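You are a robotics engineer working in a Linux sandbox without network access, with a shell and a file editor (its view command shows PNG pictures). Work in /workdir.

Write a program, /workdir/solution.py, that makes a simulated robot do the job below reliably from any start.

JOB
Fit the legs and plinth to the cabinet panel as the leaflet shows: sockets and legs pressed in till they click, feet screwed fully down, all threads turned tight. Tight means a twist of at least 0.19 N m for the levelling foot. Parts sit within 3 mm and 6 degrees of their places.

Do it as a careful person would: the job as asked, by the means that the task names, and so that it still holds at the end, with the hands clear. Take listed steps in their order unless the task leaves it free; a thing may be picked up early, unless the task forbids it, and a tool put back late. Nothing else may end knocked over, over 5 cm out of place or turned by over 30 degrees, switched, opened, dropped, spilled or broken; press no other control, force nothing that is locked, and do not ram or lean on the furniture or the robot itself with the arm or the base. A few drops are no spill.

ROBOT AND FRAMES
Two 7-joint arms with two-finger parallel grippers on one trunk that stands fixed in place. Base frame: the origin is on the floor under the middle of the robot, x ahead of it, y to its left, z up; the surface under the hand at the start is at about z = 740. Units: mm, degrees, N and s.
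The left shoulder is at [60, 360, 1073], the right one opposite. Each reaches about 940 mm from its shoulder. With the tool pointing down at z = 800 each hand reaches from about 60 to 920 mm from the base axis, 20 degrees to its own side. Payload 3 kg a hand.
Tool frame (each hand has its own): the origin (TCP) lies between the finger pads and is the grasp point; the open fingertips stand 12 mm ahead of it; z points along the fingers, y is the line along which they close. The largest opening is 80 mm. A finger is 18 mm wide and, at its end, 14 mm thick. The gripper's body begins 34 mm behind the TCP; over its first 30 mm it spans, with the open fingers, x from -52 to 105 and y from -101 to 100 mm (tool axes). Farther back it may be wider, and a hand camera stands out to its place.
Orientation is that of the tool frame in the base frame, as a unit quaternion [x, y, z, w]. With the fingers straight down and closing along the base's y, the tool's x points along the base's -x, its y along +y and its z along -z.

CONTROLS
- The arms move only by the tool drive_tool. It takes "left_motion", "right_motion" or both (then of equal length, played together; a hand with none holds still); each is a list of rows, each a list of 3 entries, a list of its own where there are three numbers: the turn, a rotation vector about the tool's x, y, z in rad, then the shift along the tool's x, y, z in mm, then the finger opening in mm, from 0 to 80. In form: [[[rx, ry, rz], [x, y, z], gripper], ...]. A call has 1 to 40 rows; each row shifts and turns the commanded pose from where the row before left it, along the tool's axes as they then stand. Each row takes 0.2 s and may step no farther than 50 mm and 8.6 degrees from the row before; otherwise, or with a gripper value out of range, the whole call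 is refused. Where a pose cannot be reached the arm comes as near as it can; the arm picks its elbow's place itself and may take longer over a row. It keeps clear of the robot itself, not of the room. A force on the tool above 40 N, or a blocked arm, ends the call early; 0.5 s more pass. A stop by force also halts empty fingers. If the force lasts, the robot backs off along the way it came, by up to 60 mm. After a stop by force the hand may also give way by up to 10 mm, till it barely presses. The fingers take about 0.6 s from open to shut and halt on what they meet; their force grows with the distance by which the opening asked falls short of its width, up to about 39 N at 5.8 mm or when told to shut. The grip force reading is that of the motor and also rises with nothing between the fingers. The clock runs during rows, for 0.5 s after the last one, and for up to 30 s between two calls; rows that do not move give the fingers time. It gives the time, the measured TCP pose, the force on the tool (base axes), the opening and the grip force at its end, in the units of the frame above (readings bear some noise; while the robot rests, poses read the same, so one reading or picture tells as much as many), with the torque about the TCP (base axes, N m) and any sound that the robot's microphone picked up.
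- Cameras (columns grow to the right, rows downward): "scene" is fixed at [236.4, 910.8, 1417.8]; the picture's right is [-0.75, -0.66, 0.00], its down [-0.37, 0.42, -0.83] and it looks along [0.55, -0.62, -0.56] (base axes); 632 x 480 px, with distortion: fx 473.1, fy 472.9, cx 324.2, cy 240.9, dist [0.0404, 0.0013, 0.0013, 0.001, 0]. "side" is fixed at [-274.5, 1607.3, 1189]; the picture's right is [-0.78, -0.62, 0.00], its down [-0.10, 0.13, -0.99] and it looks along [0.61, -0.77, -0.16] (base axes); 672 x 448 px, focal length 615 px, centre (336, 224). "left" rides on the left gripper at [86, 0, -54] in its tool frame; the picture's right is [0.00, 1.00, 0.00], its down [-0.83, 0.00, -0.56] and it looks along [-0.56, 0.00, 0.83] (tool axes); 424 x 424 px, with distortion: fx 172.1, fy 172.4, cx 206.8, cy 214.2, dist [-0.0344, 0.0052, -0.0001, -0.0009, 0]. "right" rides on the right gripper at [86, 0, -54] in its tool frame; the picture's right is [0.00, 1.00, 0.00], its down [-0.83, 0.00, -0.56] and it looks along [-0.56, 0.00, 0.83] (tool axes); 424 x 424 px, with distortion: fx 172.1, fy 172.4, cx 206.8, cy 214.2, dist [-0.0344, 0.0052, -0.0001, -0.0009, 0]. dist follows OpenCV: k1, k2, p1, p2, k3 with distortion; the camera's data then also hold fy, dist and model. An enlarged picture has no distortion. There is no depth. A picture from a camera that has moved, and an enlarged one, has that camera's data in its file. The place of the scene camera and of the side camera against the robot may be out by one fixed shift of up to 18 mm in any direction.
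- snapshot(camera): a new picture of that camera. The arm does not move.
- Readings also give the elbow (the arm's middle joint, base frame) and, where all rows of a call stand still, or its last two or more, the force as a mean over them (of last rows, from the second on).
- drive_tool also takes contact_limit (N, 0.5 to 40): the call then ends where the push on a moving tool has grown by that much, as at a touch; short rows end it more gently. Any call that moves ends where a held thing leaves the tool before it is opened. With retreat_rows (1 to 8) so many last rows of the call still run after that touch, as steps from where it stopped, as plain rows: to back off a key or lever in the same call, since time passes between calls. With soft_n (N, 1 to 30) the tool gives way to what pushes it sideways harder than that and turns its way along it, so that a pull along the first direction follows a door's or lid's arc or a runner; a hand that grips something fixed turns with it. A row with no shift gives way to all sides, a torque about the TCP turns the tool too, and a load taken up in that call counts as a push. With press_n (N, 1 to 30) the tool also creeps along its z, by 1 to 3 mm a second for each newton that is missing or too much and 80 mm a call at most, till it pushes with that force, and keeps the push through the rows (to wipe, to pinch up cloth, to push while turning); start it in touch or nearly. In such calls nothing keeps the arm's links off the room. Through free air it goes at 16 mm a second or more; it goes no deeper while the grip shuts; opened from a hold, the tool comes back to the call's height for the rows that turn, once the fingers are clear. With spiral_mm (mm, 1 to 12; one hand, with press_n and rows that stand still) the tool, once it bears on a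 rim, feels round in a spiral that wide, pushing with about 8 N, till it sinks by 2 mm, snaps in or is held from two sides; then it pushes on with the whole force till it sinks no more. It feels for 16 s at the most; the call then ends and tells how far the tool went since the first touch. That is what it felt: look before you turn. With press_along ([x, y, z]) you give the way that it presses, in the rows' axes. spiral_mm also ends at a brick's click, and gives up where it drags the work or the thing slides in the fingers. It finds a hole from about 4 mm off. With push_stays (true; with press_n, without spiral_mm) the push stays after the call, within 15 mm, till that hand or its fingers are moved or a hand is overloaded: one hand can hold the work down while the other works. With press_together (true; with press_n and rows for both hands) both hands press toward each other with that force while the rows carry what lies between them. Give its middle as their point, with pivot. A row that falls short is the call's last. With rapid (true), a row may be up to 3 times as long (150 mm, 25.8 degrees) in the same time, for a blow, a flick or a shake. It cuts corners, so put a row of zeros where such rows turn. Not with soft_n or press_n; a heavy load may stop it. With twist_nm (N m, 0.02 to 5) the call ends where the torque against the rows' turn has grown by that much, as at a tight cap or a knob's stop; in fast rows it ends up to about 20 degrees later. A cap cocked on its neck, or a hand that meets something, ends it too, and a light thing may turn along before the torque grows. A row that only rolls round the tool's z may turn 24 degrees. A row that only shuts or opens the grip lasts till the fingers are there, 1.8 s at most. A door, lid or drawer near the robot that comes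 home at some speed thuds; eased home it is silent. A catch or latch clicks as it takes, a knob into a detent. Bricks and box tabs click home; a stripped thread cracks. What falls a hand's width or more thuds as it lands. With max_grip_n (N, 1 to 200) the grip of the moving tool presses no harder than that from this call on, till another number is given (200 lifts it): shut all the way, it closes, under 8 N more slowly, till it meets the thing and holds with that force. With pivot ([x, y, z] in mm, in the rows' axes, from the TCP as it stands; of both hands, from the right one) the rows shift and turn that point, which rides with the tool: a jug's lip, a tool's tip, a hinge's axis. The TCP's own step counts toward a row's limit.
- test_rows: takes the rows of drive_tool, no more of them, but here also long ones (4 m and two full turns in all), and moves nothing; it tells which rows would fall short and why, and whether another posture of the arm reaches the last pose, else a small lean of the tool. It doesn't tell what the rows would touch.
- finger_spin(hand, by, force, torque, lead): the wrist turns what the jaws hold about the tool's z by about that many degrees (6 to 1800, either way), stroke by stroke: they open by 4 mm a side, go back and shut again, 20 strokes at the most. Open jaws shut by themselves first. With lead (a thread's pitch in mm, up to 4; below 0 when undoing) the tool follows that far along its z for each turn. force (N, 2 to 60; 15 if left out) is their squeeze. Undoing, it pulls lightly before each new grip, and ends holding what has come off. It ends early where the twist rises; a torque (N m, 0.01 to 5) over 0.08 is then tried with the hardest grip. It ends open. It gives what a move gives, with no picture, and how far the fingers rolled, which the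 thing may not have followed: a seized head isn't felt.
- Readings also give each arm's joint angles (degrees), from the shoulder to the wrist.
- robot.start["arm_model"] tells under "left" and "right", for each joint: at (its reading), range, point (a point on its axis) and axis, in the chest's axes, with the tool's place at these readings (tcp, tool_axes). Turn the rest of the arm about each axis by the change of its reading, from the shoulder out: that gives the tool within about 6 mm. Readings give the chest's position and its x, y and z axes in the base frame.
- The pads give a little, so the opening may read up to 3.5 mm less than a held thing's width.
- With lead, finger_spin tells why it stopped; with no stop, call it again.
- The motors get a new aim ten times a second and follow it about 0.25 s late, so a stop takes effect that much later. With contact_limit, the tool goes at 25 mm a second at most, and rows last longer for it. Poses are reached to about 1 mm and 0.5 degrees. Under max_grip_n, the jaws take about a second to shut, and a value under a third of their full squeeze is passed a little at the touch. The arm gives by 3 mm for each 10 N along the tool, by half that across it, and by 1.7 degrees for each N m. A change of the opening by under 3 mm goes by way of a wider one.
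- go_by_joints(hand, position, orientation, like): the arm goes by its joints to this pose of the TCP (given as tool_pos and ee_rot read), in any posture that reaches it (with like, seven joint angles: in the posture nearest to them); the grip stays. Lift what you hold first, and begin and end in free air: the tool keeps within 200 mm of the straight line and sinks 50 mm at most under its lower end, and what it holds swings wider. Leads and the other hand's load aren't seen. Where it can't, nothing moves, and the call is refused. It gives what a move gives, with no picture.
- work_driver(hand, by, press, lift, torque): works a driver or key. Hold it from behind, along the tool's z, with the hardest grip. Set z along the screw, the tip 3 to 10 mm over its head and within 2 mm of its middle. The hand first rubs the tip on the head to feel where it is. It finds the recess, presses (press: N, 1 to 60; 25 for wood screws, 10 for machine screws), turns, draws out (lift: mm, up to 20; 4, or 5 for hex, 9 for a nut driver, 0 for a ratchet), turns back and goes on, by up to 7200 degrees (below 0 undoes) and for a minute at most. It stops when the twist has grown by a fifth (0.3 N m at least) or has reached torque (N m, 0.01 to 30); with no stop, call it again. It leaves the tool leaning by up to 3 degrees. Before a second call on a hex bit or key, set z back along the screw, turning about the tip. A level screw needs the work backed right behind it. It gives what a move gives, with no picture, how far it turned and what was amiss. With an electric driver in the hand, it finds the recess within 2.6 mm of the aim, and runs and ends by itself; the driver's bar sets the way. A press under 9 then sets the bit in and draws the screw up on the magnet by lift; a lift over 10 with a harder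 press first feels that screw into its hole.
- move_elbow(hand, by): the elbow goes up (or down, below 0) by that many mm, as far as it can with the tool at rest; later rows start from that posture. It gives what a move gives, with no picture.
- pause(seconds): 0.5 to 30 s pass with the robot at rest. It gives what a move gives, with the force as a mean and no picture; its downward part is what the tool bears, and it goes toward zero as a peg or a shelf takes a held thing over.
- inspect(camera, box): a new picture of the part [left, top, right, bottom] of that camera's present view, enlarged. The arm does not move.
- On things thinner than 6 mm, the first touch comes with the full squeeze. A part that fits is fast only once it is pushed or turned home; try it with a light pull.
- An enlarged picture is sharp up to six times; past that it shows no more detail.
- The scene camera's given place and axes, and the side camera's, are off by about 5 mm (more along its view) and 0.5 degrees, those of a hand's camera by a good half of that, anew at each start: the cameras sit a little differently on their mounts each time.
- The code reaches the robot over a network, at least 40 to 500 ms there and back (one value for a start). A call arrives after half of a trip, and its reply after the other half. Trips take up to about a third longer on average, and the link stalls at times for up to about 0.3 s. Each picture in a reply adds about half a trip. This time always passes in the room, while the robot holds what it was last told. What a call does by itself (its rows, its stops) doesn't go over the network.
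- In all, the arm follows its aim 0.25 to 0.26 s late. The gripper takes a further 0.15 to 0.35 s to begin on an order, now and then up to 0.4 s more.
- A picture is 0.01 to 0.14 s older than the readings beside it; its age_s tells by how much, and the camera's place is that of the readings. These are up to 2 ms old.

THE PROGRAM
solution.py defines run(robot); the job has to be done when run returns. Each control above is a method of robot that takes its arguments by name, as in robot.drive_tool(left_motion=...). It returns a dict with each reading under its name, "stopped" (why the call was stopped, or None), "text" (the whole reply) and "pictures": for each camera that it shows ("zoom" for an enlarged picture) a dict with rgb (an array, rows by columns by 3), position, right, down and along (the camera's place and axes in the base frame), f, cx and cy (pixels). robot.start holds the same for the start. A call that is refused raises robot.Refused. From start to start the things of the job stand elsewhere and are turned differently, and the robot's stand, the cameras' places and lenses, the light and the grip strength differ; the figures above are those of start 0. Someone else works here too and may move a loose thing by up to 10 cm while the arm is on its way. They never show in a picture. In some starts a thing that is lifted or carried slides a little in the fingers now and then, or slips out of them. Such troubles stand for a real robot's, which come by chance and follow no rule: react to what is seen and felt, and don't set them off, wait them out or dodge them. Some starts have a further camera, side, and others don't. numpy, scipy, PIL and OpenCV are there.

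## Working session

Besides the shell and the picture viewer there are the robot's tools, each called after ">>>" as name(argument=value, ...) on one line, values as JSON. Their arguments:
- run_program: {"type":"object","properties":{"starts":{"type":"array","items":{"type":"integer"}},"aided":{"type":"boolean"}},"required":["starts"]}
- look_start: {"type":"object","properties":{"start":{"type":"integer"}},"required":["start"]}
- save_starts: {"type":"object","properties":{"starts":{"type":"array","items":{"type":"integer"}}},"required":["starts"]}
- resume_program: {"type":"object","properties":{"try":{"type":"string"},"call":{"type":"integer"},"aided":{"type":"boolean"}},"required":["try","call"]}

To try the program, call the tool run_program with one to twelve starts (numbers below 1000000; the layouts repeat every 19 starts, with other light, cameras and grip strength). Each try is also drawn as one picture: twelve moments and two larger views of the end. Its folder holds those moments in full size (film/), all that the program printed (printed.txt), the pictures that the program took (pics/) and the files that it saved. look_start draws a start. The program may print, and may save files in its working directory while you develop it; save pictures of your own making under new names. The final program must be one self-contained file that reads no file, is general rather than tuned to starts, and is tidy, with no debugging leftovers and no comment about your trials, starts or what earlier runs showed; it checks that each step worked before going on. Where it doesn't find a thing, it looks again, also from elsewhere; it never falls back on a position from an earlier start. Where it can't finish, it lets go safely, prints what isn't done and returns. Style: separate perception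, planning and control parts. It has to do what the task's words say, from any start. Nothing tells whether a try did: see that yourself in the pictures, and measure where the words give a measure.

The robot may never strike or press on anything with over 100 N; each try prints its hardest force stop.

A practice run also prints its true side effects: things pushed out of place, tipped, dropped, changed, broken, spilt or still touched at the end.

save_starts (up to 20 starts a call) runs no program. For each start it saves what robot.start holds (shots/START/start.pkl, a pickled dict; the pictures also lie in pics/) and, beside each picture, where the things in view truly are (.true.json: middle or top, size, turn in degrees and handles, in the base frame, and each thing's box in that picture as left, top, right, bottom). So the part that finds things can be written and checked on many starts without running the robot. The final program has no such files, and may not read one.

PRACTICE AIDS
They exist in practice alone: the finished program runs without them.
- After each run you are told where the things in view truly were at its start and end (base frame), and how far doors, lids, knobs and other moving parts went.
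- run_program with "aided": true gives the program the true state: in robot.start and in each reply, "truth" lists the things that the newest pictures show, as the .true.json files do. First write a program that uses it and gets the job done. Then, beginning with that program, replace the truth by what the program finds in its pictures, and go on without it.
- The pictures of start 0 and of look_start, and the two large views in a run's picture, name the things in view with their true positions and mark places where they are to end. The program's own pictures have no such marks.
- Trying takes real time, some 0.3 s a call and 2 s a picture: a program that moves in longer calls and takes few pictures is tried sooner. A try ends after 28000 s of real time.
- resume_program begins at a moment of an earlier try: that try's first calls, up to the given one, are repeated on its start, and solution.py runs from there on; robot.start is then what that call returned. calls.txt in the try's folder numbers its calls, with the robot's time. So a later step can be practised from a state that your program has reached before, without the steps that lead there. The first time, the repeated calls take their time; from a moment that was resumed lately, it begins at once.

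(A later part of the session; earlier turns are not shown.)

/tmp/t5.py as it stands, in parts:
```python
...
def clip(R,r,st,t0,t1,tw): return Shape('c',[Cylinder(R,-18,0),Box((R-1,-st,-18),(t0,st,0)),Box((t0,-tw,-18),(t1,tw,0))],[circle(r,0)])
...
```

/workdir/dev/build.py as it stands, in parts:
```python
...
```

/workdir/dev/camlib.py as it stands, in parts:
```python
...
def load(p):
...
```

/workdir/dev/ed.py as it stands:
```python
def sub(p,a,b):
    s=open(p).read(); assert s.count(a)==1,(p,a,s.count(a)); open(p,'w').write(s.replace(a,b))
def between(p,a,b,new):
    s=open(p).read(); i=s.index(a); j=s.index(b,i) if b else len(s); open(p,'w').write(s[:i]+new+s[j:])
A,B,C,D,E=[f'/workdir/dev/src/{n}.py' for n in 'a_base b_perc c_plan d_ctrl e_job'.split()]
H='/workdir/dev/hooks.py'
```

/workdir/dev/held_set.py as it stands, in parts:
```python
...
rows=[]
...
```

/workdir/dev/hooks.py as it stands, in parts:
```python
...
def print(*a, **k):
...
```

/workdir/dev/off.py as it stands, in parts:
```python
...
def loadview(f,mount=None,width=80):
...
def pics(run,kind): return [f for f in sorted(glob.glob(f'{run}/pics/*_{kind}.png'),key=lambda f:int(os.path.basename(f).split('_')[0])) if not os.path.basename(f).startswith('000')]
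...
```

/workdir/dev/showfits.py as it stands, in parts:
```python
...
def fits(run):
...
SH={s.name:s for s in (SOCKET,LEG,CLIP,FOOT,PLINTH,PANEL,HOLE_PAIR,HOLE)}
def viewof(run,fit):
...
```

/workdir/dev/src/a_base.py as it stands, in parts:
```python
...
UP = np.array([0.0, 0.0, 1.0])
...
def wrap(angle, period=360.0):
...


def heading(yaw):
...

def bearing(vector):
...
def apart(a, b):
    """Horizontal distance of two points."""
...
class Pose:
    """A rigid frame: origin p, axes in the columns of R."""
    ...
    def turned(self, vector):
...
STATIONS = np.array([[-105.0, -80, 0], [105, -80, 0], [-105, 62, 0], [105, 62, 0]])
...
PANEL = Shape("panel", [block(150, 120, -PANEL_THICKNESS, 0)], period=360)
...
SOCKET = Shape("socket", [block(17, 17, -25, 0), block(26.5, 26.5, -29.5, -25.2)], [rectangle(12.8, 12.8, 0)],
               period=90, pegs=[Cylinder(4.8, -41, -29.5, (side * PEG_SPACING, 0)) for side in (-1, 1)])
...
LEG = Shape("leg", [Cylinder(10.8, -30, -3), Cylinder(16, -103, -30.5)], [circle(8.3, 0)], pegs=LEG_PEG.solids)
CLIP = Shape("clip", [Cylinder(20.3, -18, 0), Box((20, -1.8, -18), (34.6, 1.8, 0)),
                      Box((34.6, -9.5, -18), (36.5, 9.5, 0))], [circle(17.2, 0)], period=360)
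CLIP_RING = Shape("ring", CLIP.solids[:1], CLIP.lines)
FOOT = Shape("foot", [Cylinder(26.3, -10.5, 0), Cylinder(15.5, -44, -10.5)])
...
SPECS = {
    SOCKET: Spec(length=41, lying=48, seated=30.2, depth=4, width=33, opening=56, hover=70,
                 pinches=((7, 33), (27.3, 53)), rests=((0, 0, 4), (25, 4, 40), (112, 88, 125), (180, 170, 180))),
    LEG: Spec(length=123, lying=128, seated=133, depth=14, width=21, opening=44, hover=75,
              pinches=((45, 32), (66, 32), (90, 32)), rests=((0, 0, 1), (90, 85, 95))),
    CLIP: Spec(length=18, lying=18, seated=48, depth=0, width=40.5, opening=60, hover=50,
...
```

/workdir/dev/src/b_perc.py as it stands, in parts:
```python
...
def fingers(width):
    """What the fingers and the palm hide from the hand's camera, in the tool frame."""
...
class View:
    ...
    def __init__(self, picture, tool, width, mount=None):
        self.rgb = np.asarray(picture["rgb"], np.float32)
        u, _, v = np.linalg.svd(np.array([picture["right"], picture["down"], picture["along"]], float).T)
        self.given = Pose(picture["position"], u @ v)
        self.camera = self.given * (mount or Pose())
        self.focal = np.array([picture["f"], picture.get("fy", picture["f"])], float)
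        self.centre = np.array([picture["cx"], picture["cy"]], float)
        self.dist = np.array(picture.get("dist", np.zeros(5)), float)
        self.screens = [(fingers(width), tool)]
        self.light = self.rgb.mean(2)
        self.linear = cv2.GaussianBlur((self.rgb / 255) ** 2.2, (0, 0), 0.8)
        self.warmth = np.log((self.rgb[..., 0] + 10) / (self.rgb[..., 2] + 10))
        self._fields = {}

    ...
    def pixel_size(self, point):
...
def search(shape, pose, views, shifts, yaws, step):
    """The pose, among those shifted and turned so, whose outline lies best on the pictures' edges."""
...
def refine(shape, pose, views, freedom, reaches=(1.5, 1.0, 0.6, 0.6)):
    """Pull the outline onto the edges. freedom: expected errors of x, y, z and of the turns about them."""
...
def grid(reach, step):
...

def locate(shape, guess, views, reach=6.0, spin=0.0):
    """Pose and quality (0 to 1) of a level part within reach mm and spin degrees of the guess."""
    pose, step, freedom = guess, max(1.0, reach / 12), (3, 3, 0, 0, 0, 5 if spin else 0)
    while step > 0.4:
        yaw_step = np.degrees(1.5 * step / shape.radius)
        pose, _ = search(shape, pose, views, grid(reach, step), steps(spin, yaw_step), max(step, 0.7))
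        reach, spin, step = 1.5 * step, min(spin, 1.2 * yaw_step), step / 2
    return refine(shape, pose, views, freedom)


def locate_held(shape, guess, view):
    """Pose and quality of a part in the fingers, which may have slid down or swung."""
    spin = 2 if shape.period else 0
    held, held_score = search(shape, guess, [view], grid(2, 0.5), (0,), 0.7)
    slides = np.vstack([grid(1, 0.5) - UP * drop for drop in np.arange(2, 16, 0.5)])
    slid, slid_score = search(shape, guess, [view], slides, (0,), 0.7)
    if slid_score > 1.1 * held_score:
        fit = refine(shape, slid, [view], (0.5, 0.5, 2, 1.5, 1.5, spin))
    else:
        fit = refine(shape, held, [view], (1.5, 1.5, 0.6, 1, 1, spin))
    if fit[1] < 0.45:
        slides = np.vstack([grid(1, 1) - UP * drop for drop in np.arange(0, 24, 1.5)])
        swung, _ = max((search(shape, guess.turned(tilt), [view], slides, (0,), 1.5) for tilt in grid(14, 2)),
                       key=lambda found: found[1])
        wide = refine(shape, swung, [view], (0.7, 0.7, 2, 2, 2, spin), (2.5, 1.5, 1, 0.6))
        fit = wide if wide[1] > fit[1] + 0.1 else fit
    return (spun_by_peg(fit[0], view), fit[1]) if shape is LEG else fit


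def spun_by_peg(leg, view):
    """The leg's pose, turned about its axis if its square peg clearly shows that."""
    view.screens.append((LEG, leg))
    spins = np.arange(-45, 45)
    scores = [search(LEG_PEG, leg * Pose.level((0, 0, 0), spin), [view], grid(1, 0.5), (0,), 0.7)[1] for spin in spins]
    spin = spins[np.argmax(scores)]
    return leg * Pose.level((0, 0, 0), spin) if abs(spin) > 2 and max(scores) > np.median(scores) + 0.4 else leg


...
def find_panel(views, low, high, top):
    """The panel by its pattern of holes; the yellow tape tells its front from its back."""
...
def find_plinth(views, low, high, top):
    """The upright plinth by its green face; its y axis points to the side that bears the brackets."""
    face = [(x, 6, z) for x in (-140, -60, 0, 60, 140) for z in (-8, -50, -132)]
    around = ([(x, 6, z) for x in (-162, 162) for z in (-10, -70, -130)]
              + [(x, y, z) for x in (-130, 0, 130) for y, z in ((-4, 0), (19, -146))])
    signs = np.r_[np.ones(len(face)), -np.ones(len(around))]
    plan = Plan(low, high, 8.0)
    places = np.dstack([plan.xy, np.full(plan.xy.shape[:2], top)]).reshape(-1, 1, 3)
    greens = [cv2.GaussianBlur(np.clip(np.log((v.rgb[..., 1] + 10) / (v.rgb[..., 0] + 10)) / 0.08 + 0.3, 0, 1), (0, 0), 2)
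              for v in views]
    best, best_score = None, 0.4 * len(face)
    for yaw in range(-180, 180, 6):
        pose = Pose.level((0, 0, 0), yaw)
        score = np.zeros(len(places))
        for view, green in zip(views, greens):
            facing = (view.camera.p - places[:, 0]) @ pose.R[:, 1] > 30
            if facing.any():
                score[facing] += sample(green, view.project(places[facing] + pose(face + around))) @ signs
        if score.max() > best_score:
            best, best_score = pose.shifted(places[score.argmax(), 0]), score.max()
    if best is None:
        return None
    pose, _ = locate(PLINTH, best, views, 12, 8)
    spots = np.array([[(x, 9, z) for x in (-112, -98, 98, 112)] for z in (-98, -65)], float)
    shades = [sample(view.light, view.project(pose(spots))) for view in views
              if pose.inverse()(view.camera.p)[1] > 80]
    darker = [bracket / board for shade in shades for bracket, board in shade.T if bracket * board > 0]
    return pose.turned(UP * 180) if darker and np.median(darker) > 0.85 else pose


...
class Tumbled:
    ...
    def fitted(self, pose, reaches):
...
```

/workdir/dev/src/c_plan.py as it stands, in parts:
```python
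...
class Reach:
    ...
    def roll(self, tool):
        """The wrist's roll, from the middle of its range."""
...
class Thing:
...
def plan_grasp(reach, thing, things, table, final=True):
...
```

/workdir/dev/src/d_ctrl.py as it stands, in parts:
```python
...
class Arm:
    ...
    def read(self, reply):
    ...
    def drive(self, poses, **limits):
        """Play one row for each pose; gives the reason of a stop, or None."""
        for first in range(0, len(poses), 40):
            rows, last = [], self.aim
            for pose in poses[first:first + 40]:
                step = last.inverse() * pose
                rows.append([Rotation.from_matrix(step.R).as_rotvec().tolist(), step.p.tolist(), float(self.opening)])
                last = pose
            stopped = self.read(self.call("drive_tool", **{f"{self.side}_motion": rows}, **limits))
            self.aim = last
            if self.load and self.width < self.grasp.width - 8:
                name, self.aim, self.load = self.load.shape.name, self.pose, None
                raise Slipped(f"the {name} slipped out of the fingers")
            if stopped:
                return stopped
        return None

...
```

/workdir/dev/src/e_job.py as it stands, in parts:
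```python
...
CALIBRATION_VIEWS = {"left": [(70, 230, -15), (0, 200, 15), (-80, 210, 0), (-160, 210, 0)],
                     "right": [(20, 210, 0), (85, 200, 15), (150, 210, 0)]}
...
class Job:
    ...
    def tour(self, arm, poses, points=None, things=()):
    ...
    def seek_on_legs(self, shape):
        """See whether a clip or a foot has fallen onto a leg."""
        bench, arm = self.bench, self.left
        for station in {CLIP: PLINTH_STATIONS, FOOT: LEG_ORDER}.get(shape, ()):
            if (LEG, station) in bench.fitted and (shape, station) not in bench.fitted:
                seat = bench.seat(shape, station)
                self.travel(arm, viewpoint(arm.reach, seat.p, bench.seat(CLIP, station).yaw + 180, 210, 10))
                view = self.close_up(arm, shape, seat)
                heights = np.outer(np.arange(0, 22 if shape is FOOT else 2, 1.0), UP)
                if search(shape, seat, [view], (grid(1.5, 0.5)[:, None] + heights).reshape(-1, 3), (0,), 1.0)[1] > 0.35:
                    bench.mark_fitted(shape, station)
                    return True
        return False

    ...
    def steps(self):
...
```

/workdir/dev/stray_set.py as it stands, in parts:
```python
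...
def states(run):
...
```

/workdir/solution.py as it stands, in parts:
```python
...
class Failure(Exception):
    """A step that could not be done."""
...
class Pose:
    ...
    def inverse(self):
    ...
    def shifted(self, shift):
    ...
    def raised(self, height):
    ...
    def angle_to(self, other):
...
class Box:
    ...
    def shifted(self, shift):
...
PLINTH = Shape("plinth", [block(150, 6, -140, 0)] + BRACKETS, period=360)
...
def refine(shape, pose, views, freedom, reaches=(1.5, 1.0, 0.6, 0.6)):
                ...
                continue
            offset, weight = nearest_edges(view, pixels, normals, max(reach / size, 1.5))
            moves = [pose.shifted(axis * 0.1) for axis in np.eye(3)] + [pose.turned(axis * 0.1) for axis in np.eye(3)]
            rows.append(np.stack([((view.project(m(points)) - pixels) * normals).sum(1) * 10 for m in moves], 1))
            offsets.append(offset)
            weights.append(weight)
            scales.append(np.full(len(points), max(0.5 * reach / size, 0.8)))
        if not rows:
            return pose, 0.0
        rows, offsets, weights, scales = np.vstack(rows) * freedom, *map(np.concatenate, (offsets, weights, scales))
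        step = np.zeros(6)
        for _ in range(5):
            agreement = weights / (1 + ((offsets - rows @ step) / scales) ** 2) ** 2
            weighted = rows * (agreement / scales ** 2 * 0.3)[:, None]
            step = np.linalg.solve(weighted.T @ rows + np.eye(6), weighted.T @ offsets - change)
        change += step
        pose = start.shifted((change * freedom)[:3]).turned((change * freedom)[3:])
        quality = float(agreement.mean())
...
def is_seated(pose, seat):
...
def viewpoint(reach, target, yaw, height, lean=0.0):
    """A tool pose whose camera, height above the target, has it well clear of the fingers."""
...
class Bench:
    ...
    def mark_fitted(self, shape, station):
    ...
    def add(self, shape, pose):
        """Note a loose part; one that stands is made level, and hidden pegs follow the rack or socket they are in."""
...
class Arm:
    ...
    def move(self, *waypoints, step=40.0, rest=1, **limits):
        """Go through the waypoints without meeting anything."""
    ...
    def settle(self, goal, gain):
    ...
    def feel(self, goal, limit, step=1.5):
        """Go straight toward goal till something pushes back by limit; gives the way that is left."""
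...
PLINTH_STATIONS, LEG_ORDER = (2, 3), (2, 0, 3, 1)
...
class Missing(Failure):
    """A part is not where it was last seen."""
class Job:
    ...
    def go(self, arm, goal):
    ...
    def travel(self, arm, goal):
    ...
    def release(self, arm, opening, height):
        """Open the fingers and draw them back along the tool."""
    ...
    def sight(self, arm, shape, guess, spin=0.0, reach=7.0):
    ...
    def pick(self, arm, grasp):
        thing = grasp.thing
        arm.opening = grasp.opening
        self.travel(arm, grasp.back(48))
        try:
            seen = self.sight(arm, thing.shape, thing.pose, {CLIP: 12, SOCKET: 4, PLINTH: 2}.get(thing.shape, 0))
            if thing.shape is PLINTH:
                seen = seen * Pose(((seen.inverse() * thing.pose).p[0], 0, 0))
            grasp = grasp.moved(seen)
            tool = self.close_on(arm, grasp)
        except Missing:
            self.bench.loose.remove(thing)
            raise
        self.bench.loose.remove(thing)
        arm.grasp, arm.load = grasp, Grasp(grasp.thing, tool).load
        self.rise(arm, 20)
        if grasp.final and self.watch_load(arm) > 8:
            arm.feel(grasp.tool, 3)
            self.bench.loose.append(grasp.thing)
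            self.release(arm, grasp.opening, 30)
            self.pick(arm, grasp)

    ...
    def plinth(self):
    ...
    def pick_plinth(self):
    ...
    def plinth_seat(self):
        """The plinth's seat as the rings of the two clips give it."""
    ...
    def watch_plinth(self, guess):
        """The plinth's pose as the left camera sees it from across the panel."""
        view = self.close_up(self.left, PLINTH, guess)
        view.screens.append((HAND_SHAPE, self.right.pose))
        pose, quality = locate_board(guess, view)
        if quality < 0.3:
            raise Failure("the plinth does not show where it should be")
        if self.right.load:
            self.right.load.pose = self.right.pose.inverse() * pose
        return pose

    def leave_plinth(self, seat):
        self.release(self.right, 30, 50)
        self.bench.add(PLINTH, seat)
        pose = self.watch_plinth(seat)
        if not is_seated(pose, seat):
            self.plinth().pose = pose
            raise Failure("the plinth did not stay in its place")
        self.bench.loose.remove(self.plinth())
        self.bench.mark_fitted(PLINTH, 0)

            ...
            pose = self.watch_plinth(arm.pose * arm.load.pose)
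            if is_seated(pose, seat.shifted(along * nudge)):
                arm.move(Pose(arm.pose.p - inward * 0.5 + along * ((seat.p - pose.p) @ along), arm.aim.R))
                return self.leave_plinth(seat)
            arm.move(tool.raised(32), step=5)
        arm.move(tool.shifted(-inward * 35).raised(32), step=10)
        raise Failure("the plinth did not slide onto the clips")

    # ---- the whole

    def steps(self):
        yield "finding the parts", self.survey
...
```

View /tmp/m.jpg

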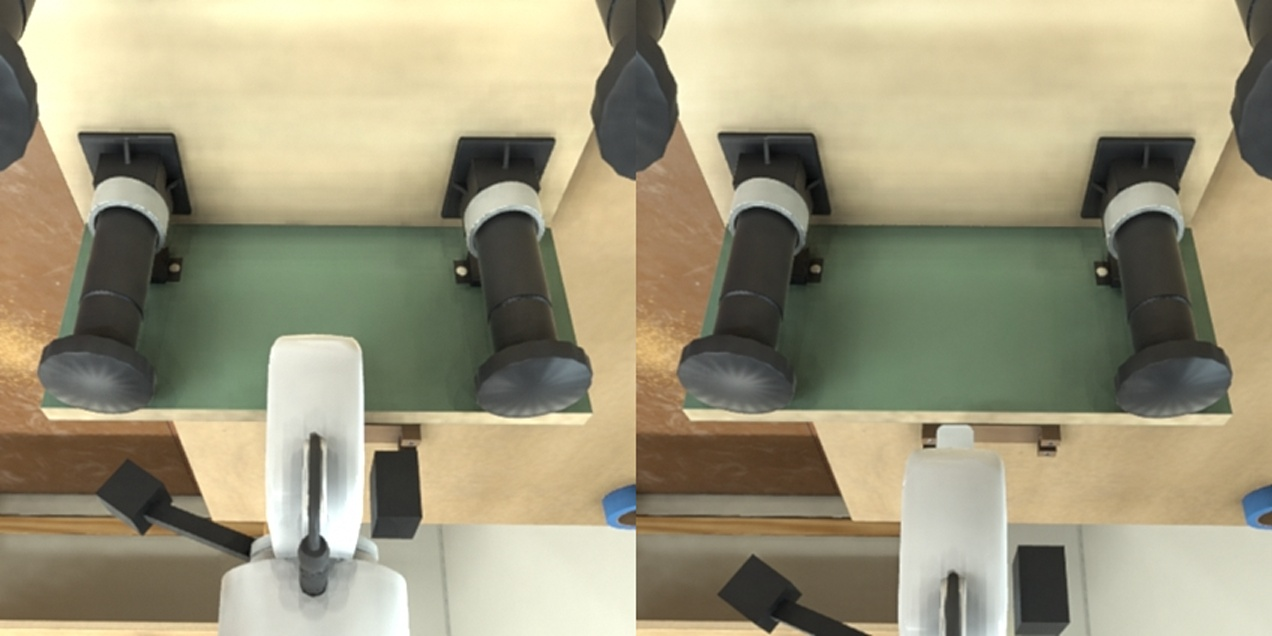

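```bash
cd /workdir; cat > /tmp/t1.py <<'EOF'
exec(open('/workdir/dev/off.py').read())
import pickle,re
for run in sorted(glob.glob('/workdir/runs/031_*')):
    f=open(f'{run}/states.pkl','rb')
    while True:
        try: name,st=pickle.load(f)
        except EOFError: break
    panel=Pose(*st['panel']); mount=Pose(*st['arms']['left'][1])
    z=pics(run,'zoom')[-1]; v=loadview(z,mount,0)
    L=open(run+'/log.txt').read()
    w=re.findall(r'watch \[(.*?)\].*est-true \[(.*?)\]',L)[-1]; pl=np.array(w[0].split(),float); err=np.array(w[1].split(),float)
    rings=[np.array(m.split(),float) for m in re.findall(r'locate clip \[(.*?)\]',L.split('===== the plinth')[1])]
    S=[]
    for k in (2,3):
        seat=lambda s:panel*Pose(STATIONS[k]+UP*SPECS[s].seated)
        v.screens+= [(s,seat(s)) for s in (LEG,FOOT)]+[(CLIP_RING,seat(CLIP))]
    for k in (2,3):
        seat=lambda s:panel*Pose(STATIONS[k]+UP*SPECS[s].seated)
        S.append(locate(SOCKET,seat(SOCKET),[v],7))
    along=heading(bearing(S[0][0].p-S[1][0].p)); mid=(S[0][0].p+S[1][0].p)/2
    T=json.load(open(pics(run,'scene')[-1][:-4]+'.true.json'))['things'] if os.path.exists(pics(run,'scene')[-1][:-4]+'.true.json') else None
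    print(run[-3:],'q',round(S[0][1],2),round(S[1][1],2),'span',round(apart(S[0][0].p,S[1][0].p),1),'plinth-sockets',round((pl-mid)@along,2),'rings-sockets',round(((rings[0]+rings[-1])/2-mid)@along,2) if len(rings)==2 else None, 'true plinth - est sockets',round((pl-err-mid)@along,2), re.search('cabinet_plinth:1 (\S+)',L)[1])
EOF
python /tmp/t1.py
```

```text
130 q 0.4 0.5 span 209.9 plinth-sockets -0.65 rings-sockets -1.01 true plinth - est sockets -0.47 1.8
131 q 0.48 0.52 span 209.9 plinth-sockets -1.7 rings-sockets None true plinth - est sockets -2.22 1.7
132 q 0.48 0.52 span 209.3 plinth-sockets 0.64 rings-sockets -0.83 true plinth - est sockets 1.74 3.0
133 q 0.45 0.58 span 209.1 plinth-sockets -0.66 rings-sockets None true plinth - est sockets -1.33 0.6
134 q 0.43 0.54 span 210.3 plinth-sockets -1.42 rings-sockets None true plinth - est sockets -1.17 1.4
135 q 0.52 0.51 span 210.3 plinth-sockets -0.94 rings-sockets -0.76 true plinth - est sockets -0.87 0.4
136 q 0.52 0.56 span 209.9 plinth-sockets -0.8 rings-sockets -0.79 true plinth - est sockets -0.42 1.0
137 q 0.53 0.59 span 209.7 plinth-sockets 0.29 rings-sockets -0.12 true plinth - est sockets 0.76 1.4
138 q 0.54 0.54 span 209.9 plinth-sockets -1.26 rings-sockets None true plinth - est sockets -2.21 0.2
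139 q 0.49 0.51 span 209.7 plinth-sockets -1.48 rings-sockets -1.16 true plinth - est sockets -1.57 1.1
140 q 0.35 0.46 span 209.6 plinth-sockets 0.5 rings-sockets 0.04 true plinth - est sockets 1.11 1.3
141 q 0.49 0.52 span 209.8 plinth-sockets -1.06 rings-sockets -1.44 true plinth - est sockets -0.24 1.0/tmp/t1.py:22: SyntaxWarning: invalid escape sequence '\S'
  print(run[-3:],'q',round(S[0][1],2),round(S[1][1],2),'span',round(apart(S[0][0].p,S[1][0].p),1),'plinth-sockets',round((pl-mid)@along,2),'rings-sockets',round(((rings[0]+rings[-1])/2-mid)@along,2) if len(rings)==2 else None, 'true plinth - est sockets',round((pl-err-mid)@along,2), re.search('cabinet_plinth:1 (\S+)',L)[1])
```

```bash
cd /workdir; sed -n 132,146p runs/031_start130/log.txt | cut -c1-200; grep -h "force\b\|40 N" runs/031_*/log.txt | cut -c1-190 | head -20; sed -n 314,324p runs/031_start132/log.txt | cut -c1-200
```

```text
 138 l n10 [587.7 274.3 783.8] y-1 l0.8 e[ 0.1  0.1 10.1] a0.5 F[ 0.7 -0.8  0.2] w33.4 j[-28,33,33,-35] 7 row 5 (left hand): CONTACT
 139 l n3 [587.8 274.5 791.4] y-1 l0.8 e[-0.3 -0.2  2.1] a0.3 F[-0.3 -2.6  3.8] w33.4 j[-27,33,33,-35] 
 140 l n3 [587.8 274.2 788.9] y-1 l0.8 e[ 0.  -0.   2.1] a0.4 F[-3.5 -0.9  6.9] w33.4 j[-27,33,33,-35] 
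 141 l n3 [587.3 274.1 786.9] y-1 l0.8 e[ 0.3 -0.2  3.4] a0.2 F[-1.3 -0.8  7.4] w33.4 j[-27,33,33,-35] 
 142 l n3 [587.2 274.  785. ] y-1 l0.8 e[0.4 0.2 4.6] a0.2 F[-2.4 -0.7 10.9] w33.4 j[-27,33,32,-35] 
 143 l n3 [586.9 273.9 784. ] y-1 l0.8 e[0.7 0.2 5.1] a0.2 F[-2.2  2.4 12.5] w33.4 j[-26,33,32,-36] 
 144 l n3 [586.6 274.2 781.5] y-1 l0.8 e[ 0.6 -0.1  7.1] a0.2 F[-1.8  0.4 14.8] w33.4 j[-26,33,32,-36] 
 145 l n3 [586.4 274.3 779. ] y-1 l0.8 e[ 0.8 -0.3  8.5] a0.2 F[-3.1  0.9 18.9] w33.4 j[-26,33,32,-36] 
 146 l n3 [586.  274.4 776.5] y-1 l0.8 e[ 1.4 -0.5  7.9] a0.3 F[-3.1 -0.7 20.2] w33.4 j[-26,34,31,-36] row 3 (left hand): the force on the tool passed its limit at 40 N (the heard: snap
 147 l n2 [587.4 273.9 784.4] y-1 l0.8 e[1.1 0.2 5.4] a0.4 F[ 0.2  0.7 -6.8] w33.4 j[-26,33,32,-35] 
 148 l n2 [587.4 273.9 784.4] y-1 l0.8 e[1.3 0.2 5.8] a0.4 F[ 0.1  0.1 -1.9] w56.4 j[-26,33,32,-35] 
 149 l n3 [587.4 274.3 812.4] y-1 l0.8 e[ 1.5 -0.7  8.1] a0.3 F[0.8 0.6 1. ] w56.4 j[-29,29,36,-31] 
 150 l n2 [588.3 273.9 814.2] y-1 l0.0 e[1.4 0.3 8.3] a0.3 F[-0.2  0.6  0. ] w56.4 j[-28,28,35,-32] 
!!!!! socket 2: the left arm did not get through
 151 l n9 [589.7 274.2 942.5] y-1 l0.3 e[-1.2 -1.7 -1.2] a0.0 F[0.5 0.8 0.3] w56.4 j[-37,12,47,-13] 
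 146 l n3 [586.  274.4 776.5] y-1 l0.8 e[ 1.4 -0.5  7.9] a0.3 F[-3.1 -0.7 20.2] w33.4 j[-26,34,31,-36] row 3 (left hand): the force on the tool passed its limit at 40 N (the heard: snap
 138 l n2 [694.5 431.  783.9] y90 l0.0 e[-0.2 -0.5 -0.1] a0.2 F[-0.1  0.   1.2] w33.1 j[-26,42,20,-23] row 1 (left hand): the force on the tool passed its limit at 40 N (the
 305 r n2 [589.7 -49.8 757.4] y-44 l23.1 e[-0.3 -0.2 -0.1] a0.2 F[ 0.  -0.2 -0.1] w60.3 j[55,43,-22,-20] 
 306 r n5 [574.7 -35.2 806.4] y-44 l23.1 e[-0.8  0.7  0.5] a0.2 F[ 0.5 -0.7  0.1] w60.3 j[58,36,-23,-20] 
   PICK left clip [590. -50. 749.] final
 307 r n19 [ 690. -480. 1040.] y-0 l0.0 e[-0.8 -0.2  1.4] a0.3 F[-0.1 -0.1 -0.2] w60.3 j[21,21,-36,14] 
 308 l n33 [589.7 -50.3 805.8] y176 l0.0 e[ 0.3 -0.3  1.9] a0.3 F[0.  0.  0.6] w60.0 j[12,46,28,-30] 
 309   locate clip [589.09 -50.15 757.78] d[-0.63  0.14  0.  ] yaw162.6 dang13.4 tilt0.0 q0.32 est-true [-9.55 10.24 -0.22] yaw -23.4 truetilt 0
 310 l n3 [589.1 -50.2 785.8] y163 l0.0 e[ 0.7 -0.5  1.4] a0.1 F[-1.3  0.4  0.5] w60.0 j[11,49,30,-33] 
 311 l n3 [589.1 -50.2 774.8] y163 l0.0 e[ 0.6 -0.4  1.1] a0.0 F[-0.7  1.5 -0.1] w60.0 j[12,51,29,-34] 
 312 l n4 [589.1 -50.2 757.8] y163 l0.0 e[ 0.1 -1.1 12.6] a0.2 F[ 0.7 -0.6 -0.2] w60.0 j[12,51,29,-34] 6 row 3 (left hand): CONTACT
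!!!!! clip 4: the fingers met something on their way to the clip
 313 l n9 [589.4 -50.3 890.4] y163 l0.0 e[ 0.1 -0.9 -0.2] a0.1 F[-0.5 -0.8 -0.2] w60.0 j[7,39,36,-28] 
```

```bash
cd /workdir; cp -r dev/src dev/src_v1; cat > /tmp/e1.py <<'EOF'
exec(open('/workdir/dev/ed.py').read())
between(B,'def locate_held(','def spun_by_peg','''def locate_held(shape, guess, view):
    """Pose and quality of a part in the fingers, which may have slid between the pads or swung."""
    spin = 2 if shape.period else 0
    down = -np.outer(np.arange(0, 24, 0.5), UP)
    held, held_score = search(shape, guess, [view], grid(2, 0.5), (0,), 0.7)
    slid, slid_score = search(shape, guess, [view], sums(grid(1, 0.5), down[4:]), (0,), 0.7)
    if slid_score > 1.1 * held_score:
        fit = refine(shape, slid, [view], (0.5, 0.5, 2, 1.5, 1.5, spin))
    else:
        fit = refine(shape, held, [view], (1.5, 1.5, 0.6, 1, 1, spin))
    if fit[1] < 0.5:
        swung, _ = max((search(shape, guess.turned(tilt), [view], sums(grid(1, 1), down[::3]), (0,), 1.5)
                        for tilt in grid(14, 2)), key=lambda found: found[1])
        along_pads = np.outer(steps(12, 1), view.tool.R[:, 0])
        aside, _ = search(shape, guess, [view], sums(sums(grid(1, 1), along_pads), down[::2]), (0,), 1.0)
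        wide = max((refine(shape, pose, [view], (0.7, 0.7, 2, 2, 2, spin), (2.5, 1.5, 1, 0.6))
                    for pose in (swung, aside)), key=lambda found: found[1])
        fit = wide if wide[1] > fit[1] + 0.1 else fit
    return (spun_by_peg(fit[0], view), fit[1]) if shape is LEG else fit


''')
sub(B,'''def locate(shape, guess, views''','''def sums(shifts, others):
    return (shifts[:, None] + others).reshape(-1, 3)


def locate(shape, guess, views''')
sub(B,'''        self.screens = [(fingers(width), tool)]''','''        self.tool, self.screens = tool, [(fingers(width), tool)]''')
sub(E,'(grid(1.5, 0.5)[:, None] + heights).reshape(-1, 3)','sums(grid(1.5, 0.5), heights)')
sub(D,'''            self.aim = last
            if self.load''','''            self.aim = self.pose if stopped else last
            if self.load''')
EOF
python /tmp/e1.py
cat > /tmp/t2.py <<'EOF'
__name__='x'
exec(open('/workdir/dev/showfits.py').read())
exec(open('/workdir/dev/held_set.py').read())
sel=[r for r in rows if r[2]!='plinth' and r[0]>='027' and (r[4]<0.51 or np.linalg.norm(r[3]-r[5])>3.5)]
print(len(sel))
for r in sel:
    run='/workdir/runs/'+r[0]
    F=[f for f in fits(run) if f['n']==r[1] and f['shape']==r[2]]
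    if not F: continue
    f=F[0]
    try: v=viewof(run,f)
    except Exception as e: print('no view'); continue
    t=time.time(); p,q=locate_held(SH[r[2]],Pose(*f['guess']),v)
    c=lambda p:p({'clip':[8,0,-9]}.get(r[2],-UP*SPECS[SH[r[2]]].length/2))
    e=c(p)-c(Pose(*f['pose']))+r[5]
    if np.linalg.norm(e-r[5])>0.5 or np.linalg.norm(e)>2.5: print(r[0],r[1],r[2],'q',r[4],'->',round(q,2),'err',r[5].round(1),'->',e.round(1),round(time.time()-t,1))
EOF
python /tmp/t2.py
```

```text
23
027_start107 344 leg q 0.5 -> 0.53 err [-0.6  0.3  3.7] -> [-0.6  0.4  3.6] 0.6
031_start131 239 leg q 0.42 -> 0.43 err [-0.1  0.5  3.8] -> [ 1.4  0.3 -0.4] 3.1
031_start134 185 socket q 0.43 -> 0.66 err [-7.6 -1.2  6.6] -> [ 0.6  0.6 -0.3] 2.6
031_start134 239 socket q 0.41 -> 0.74 err [-2.2  7.5  6.8] -> [-0.2 -0.4  0.3] 2.8
031_start134 457 leg q 0.57 -> 0.57 err [-0.7  0.4  1.6] -> [-0.2  0.3  0.2] 0.5
031_start141 231 leg q 0.45 -> 0.46 err [0.  1.1 0.7] -> [ 1.3  0.8 -1.7] 2.4
031_start141 263 leg q 0.4 -> 0.48 err [-0.9  0.6  3.2] -> [ 1.2  0.2 -1.6] 2.4
```

```bash
cd /workdir; cat > /tmp/e2.py <<'EOF'
exec(open('/workdir/dev/ed.py').read())
sub(E,'''            seen = self.sight(arm, thing.shape, thing.pose, {CLIP: 12, SOCKET: 4, PLINTH: 2}.get(thing.shape, 0))
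''','''            seen = self.sight(arm, thing.shape, thing.pose, {CLIP: 60, SOCKET: 4, PLINTH: 2}.get(thing.shape, 0))
            if seen.angle_to(thing.pose) > 18:
                raise Missing(f"the {thing.shape.name} has been turned")
''')
between(E,'    def leave_plinth(self, seat):','    # ---- the whole','''    def watch_held_plinth(self):
        arm = self.right
        pose = self.watch_plinth(arm.pose * arm.load.pose)
        arm.load.pose = arm.pose.inverse() * pose
        return pose

    def slide_on_plinth(self, seat):
        """Bring the plinth down beside the feet, lay it against the clips' heads, and slide it down on them."""
        arm, along, inward = self.right, seat.R[:, 0], seat.R[:, 1]
        self.watch_held_plinth()
        for nudge in (0, 1.5, -1.5, 3, -3):
            for gap, gain in ((15, 0.5), (9, 0.5), (5, 0.35)):
                arm.settle(seat.shifted(-inward * gap).raised(30) * arm.load.pose.inverse(), gain)
            self.watch_held_plinth()
            tool = seat.shifted(along * nudge + inward) * arm.load.pose.inverse()
            arm.settle(tool.raised(28), 0)
            arm.feel(tool.raised(-2), 6)
            if is_seated(self.watch_held_plinth(), seat.shifted(along * nudge)):
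                return arm.move(arm.aim.shifted(-inward))
            arm.move(tool.raised(32), step=5)
        arm.move(tool.shifted(-inward * 35).raised(32), step=10)
        raise Failure("the plinth did not slide onto the clips")

    def centre_plinth(self, seat):
        """Shift the plinth along its length till it is centred on the sockets; gives its place there."""
        arm, along = self.right, seat.R[:, 0]
        sockets = [self.sight(self.left, SOCKET, self.bench.seat(SOCKET, station)).p for station in PLINTH_STATIONS]
        seat = seat.shifted(along * np.clip((np.mean(sockets, 0) - seat.p) @ along, -2, 2))
        for _ in range(3):
            offset = (seat.p - self.watch_held_plinth().p) @ along
            if abs(offset) < 0.6:
                break
            arm.move(arm.aim.shifted(along * offset))
        return seat

    def leave_plinth(self, seat):
        self.release(self.right, 30, 50)
        self.bench.add(PLINTH, seat)
        pose = self.watch_plinth(seat)
        if not is_seated(pose, seat):
            self.plinth().pose = pose
            raise Failure("the plinth did not stay in its place")
        self.bench.loose.remove(self.plinth())
        self.bench.mark_fitted(PLINTH, 0)

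    def fit_plinth(self):
        arm, seat = self.right, self.plinth_seat()
        inward = seat.R[:, 1]
        if not arm.load:
            self.pick_plinth()
        self.travel(arm, seat.shifted(-inward * 35).raised(30) * arm.load.pose.inverse())
        self.go(self.left, viewpoint(self.left.reach, seat.p - UP * 70, bearing(-inward), 240, 30))
        centred = self.centre_on_sockets(seat)
        self.slide_on_plinth(seat)
        self.centre_plinth(centred)
        self.leave_plinth(centred)

''')
between(E,'    def centre_plinth(self, seat):','    def leave_plinth','''    def centre_on_sockets(self, seat):
        """The plinth's seat, shifted along its length to the middle between the sockets as the left camera sees it."""
        sockets = [self.sight(self.left, SOCKET, self.bench.seat(SOCKET, station)).p for station in PLINTH_STATIONS]
        return seat * Pose((np.clip(seat.inverse()(np.mean(sockets, 0))[0], -2, 2), 0, 0))

    def centre_plinth(self, seat):
        arm, along = self.right, seat.R[:, 0]
        for _ in range(3):
            offset = (seat.p - self.watch_held_plinth().p) @ along
            if abs(offset) < 0.6:
                return
            arm.move(arm.aim.shifted(along * offset))

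''')
sub(E,'''        if self.right.load:
            self.right.load.pose = self.right.pose.inverse() * pose
        return pose
''','''        return pose
''')
EOF
python /tmp/e2.py; awk 'length>120{print FILENAME":"FNR": "$0}' dev/src/*.py; python dev/build.py final; python -m pyflakes solution.py 2>&1 | head; python - <<'EOF'
import re
s=open('/workdir/solution.py').read()
for n in set(re.findall(r'def (\w+)',s))|set(re.findall(r'^([A-Z_]+)\b',s,re.M)):
    if len(re.findall(r'\b'+n+r'\b',s))<2: print('unused',n)
EOF
```

```text
dev/src/b_perc.py:367:     greens = [cv2.GaussianBlur(np.clip(np.log((v.rgb[..., 1] + 10) / (v.rgb[..., 0] + 10)) / 0.08 + 0.3, 0, 1), (0, 0), 2)
dev/src/b_perc.py:455:             gap = cv2.distanceTransform((~coloured).astype(np.uint8), cv2.DIST_L2, 3) * view.pixel_size(view.camera.p - UP * 280)
dev/src/b_perc.py:471:         return Rotation.from_euler("ZXZ", np.stack([yaws, np.full_like(yaws, tilt), spins], 1), degrees=True).as_matrix()
dev/src/c_plan.py:92:         expected = self.roll(end) - self.roll(start) + wrap(bearing(end.p - self.shoulder) - bearing(start.p - self.shoulder))
dev/src/c_plan.py:158:         return [Thing(PANEL, self.panel)] + [Thing(shape, self.panel * place) for (shape, _), place in self.fitted.items()]
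dev/src/c_plan.py:487:     others, best = [other for other in bench.loose if other is not thing and apart(other.pose.p, thing.pose.p) < 400], None
dev/src/c_plan.py:502:         if thing in stuck and any(plan_grasp(reach, thing, fixed + others, bench.table, False) for reach in reaches[::-1]):
dev/src/e_job.py:116:         views = self.tour(arm, [viewpoint(arm.reach, self.bench.panel.p, *view) for view in CALIBRATION_VIEWS[arm.side]])
python3.13: No module named pyflakes
unused __call__
unused __mul__
unused run
```

```bash
cd /workdir; cat > /tmp/e3.py <<'EOF'
exec(open('/workdir/dev/ed.py').read())
between(B,'    greens = [cv2.GaussianBlur(','    best, best_score = None, 0.4 * len(face)','''    greens = [np.log((view.rgb[..., 1] + 10) / (view.rgb[..., 0] + 10)) for view in views]
    greens = [cv2.GaussianBlur(np.clip(green / 0.08 + 0.3, 0, 1), (0, 0), 2) for green in greens]
''')
sub(B,'''            gap = cv2.distanceTransform((~coloured).astype(np.uint8), cv2.DIST_L2, 3) * view.pixel_size(view.camera.p - UP * 280)
''','''            gap = cv2.distanceTransform((~coloured).astype(np.uint8), cv2.DIST_L2, 3)
            gap = gap * view.pixel_size(view.camera.p - UP * 280)
''')
sub(B,'''        return Rotation.from_euler("ZXZ", np.stack([yaws, np.full_like(yaws, tilt), spins], 1), degrees=True).as_matrix()
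''','''        angles = np.stack([yaws, np.full_like(yaws, tilt), spins], 1)
        return Rotation.from_euler("ZXZ", angles, degrees=True).as_matrix()
''')
sub(C,'''        expected = self.roll(end) - self.roll(start) + wrap(bearing(end.p - self.shoulder) - bearing(start.p - self.shoulder))
''','''        sweep = wrap(bearing(end.p - self.shoulder) - bearing(start.p - self.shoulder))
        expected = self.roll(end) - self.roll(start) + sweep
''')
sub(C,'''        return [Thing(PANEL, self.panel)] + [Thing(shape, self.panel * place) for (shape, _), place in self.fitted.items()]
''','''        parts = [Thing(shape, self.panel * place) for (shape, _), place in self.fitted.items()]
        return [Thing(PANEL, self.panel)] + parts
''')
sub(C,'''    others, best = [other for other in bench.loose if other is not thing and apart(other.pose.p, thing.pose.p) < 400], None
''','''    others = [other for other in bench.loose if other is not thing and apart(other.pose.p, thing.pose.p) < 400]
    best = None
''')
sub(C,'''        if thing in stuck and any(plan_grasp(reach, thing, fixed + others, bench.table, False) for reach in reaches[::-1]):
''','''        grasps = (plan_grasp(reach, thing, fixed + others, bench.table, False) for reach in reaches[::-1])
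        if thing in stuck and any(grasps):
''')
sub(E,'''        views = self.tour(arm, [viewpoint(arm.reach, self.bench.panel.p, *view) for view in CALIBRATION_VIEWS[arm.side]])
        panel = find_panel(views[-1:], self.bench.panel.p - 300, self.bench.panel.p + 300, self.bench.panel.p[2])
        if panel is None or apart(panel.p, self.bench.panel.p) < 15:
            panel = self.bench.panel
''','''        known = self.bench.panel
        views = self.tour(arm, [viewpoint(arm.reach, known.p, *view) for view in CALIBRATION_VIEWS[arm.side]])
        panel = find_panel(views[-1:], known.p - 300, known.p + 300, known.p[2])
        if panel is None or apart(panel.p, known.p) < 15:
            panel = known
''')
EOF
python /tmp/e3.py; awk 'length>120{print FILENAME":"FNR": "$0}' dev/src/*.py; python dev/build.py resume=027_start9:"the plinth"
```

```text
resume at call 438
```

>>> resume_program(try="027_start9", call=438, aided=true)

```text
start 9: the program ran to its end; ended at 1012 s after 13 calls; force stops 1, the hardest at 42 N; side effects: none; picture: runs/032_start9/film.png
truly, at the start (base frame, mm): cabinet bottom panel middle [717.0, 208.0, 749.0], turned -101.0 degrees; plinth clip middle [634.0, -14.0, 749.0], turned -93.0 degrees; plinth clip middle [616.0, -117.0, 749.0], turned -91.0 degrees; cabinet plinth middle [732.0, -207.0, 816.0], turned -90.0 degrees; leg socket middle [611.0, 430.0, 767.0], turned -90.0 degrees; leg tube middle [613.0, 530.0, 806.0], turned -90.0 degrees; levelling foot middle [718.0, -20.0, 762.0], turned -92.0 degrees; leg socket middle [695.0, 430.0, 767.0], turned -90.0 degrees; leg tube middle [689.0, 530.0, 806.0], turned -90.0 degrees; levelling foot middle [696.0, -131.0, 762.0], turned -105.0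 degrees; leg socket middle [779.0, 430.0, 767.0], turned -90.0 degrees; leg tube middle [765.0, 530.0, 806.0], turned -90.0 degrees; levelling foot middle [792.0, -14.0, 762.0], turned -84.0 degrees; leg socket middle [863.0, 430.0, 767.0], turned -90.0 degrees; leg tube middle [841.0, 530.0, 806.0], turned -90.0 degrees; levelling foot middle [887.0, -17.0, 762.0], turned -94.0 degrees
truly, at the end (base frame, mm): cabinet bottom panel middle [694.0, 196.0, 749.0], turned 179.0 degrees; plinth clip middle [798.0, 124.0, 797.0], turned -90.0 degrees; plinth clip middle [590.0, 126.0, 864.0], turned -92.0 degrees; cabinet plinth middle [739.0, -207.0, 816.0], turned -90.0 degrees; leg socket middle [588.0, 135.0, 768.0], turned -1.0 degrees; leg tube middle [799.0, 132.0, 830.0], turned -91.0 degrees; levelling foot middle [718.0, -20.0, 762.0], turned -92.0 degrees; leg socket middle [800.0, 274.0, 768.0], turned 179.0 degrees; leg tube middle [800.0, 274.0, 830.0], turned -91.0 degrees; levelling foot middle [696.0, -131.0, 762.0], turned -105.0 degrees; leg socket middle [590.0, 277.0, 768.0], turned 179.0 degrees; leg tube middle [588.0, 135.0, 830.0], turned -91.0 degrees; levelling foot middle [792.0, -14.0, 762.0], turned -84.0 degrees; leg socket middle [798.0, 132.0, 768.0], turned 179.0 degrees; leg tube middle [590.0, 277.0, 830.0], turned -91.0 degrees; levelling foot middle [887.0, -17.0, 762.0], turned -94.0 degrees
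the plinth: the left arm did not get through
the plinth: the left arm did not get through
the plinth: the left arm did not get through
the plinth: the left arm did not get through
the plinth: the left arm did not get through
the plinth: the left arm did not get through
clearing the left hand: the left arm did not get through
Not done: the plinth
```

```bash
cd /workdir; python dev/build.py
```

```text
(no output)
```

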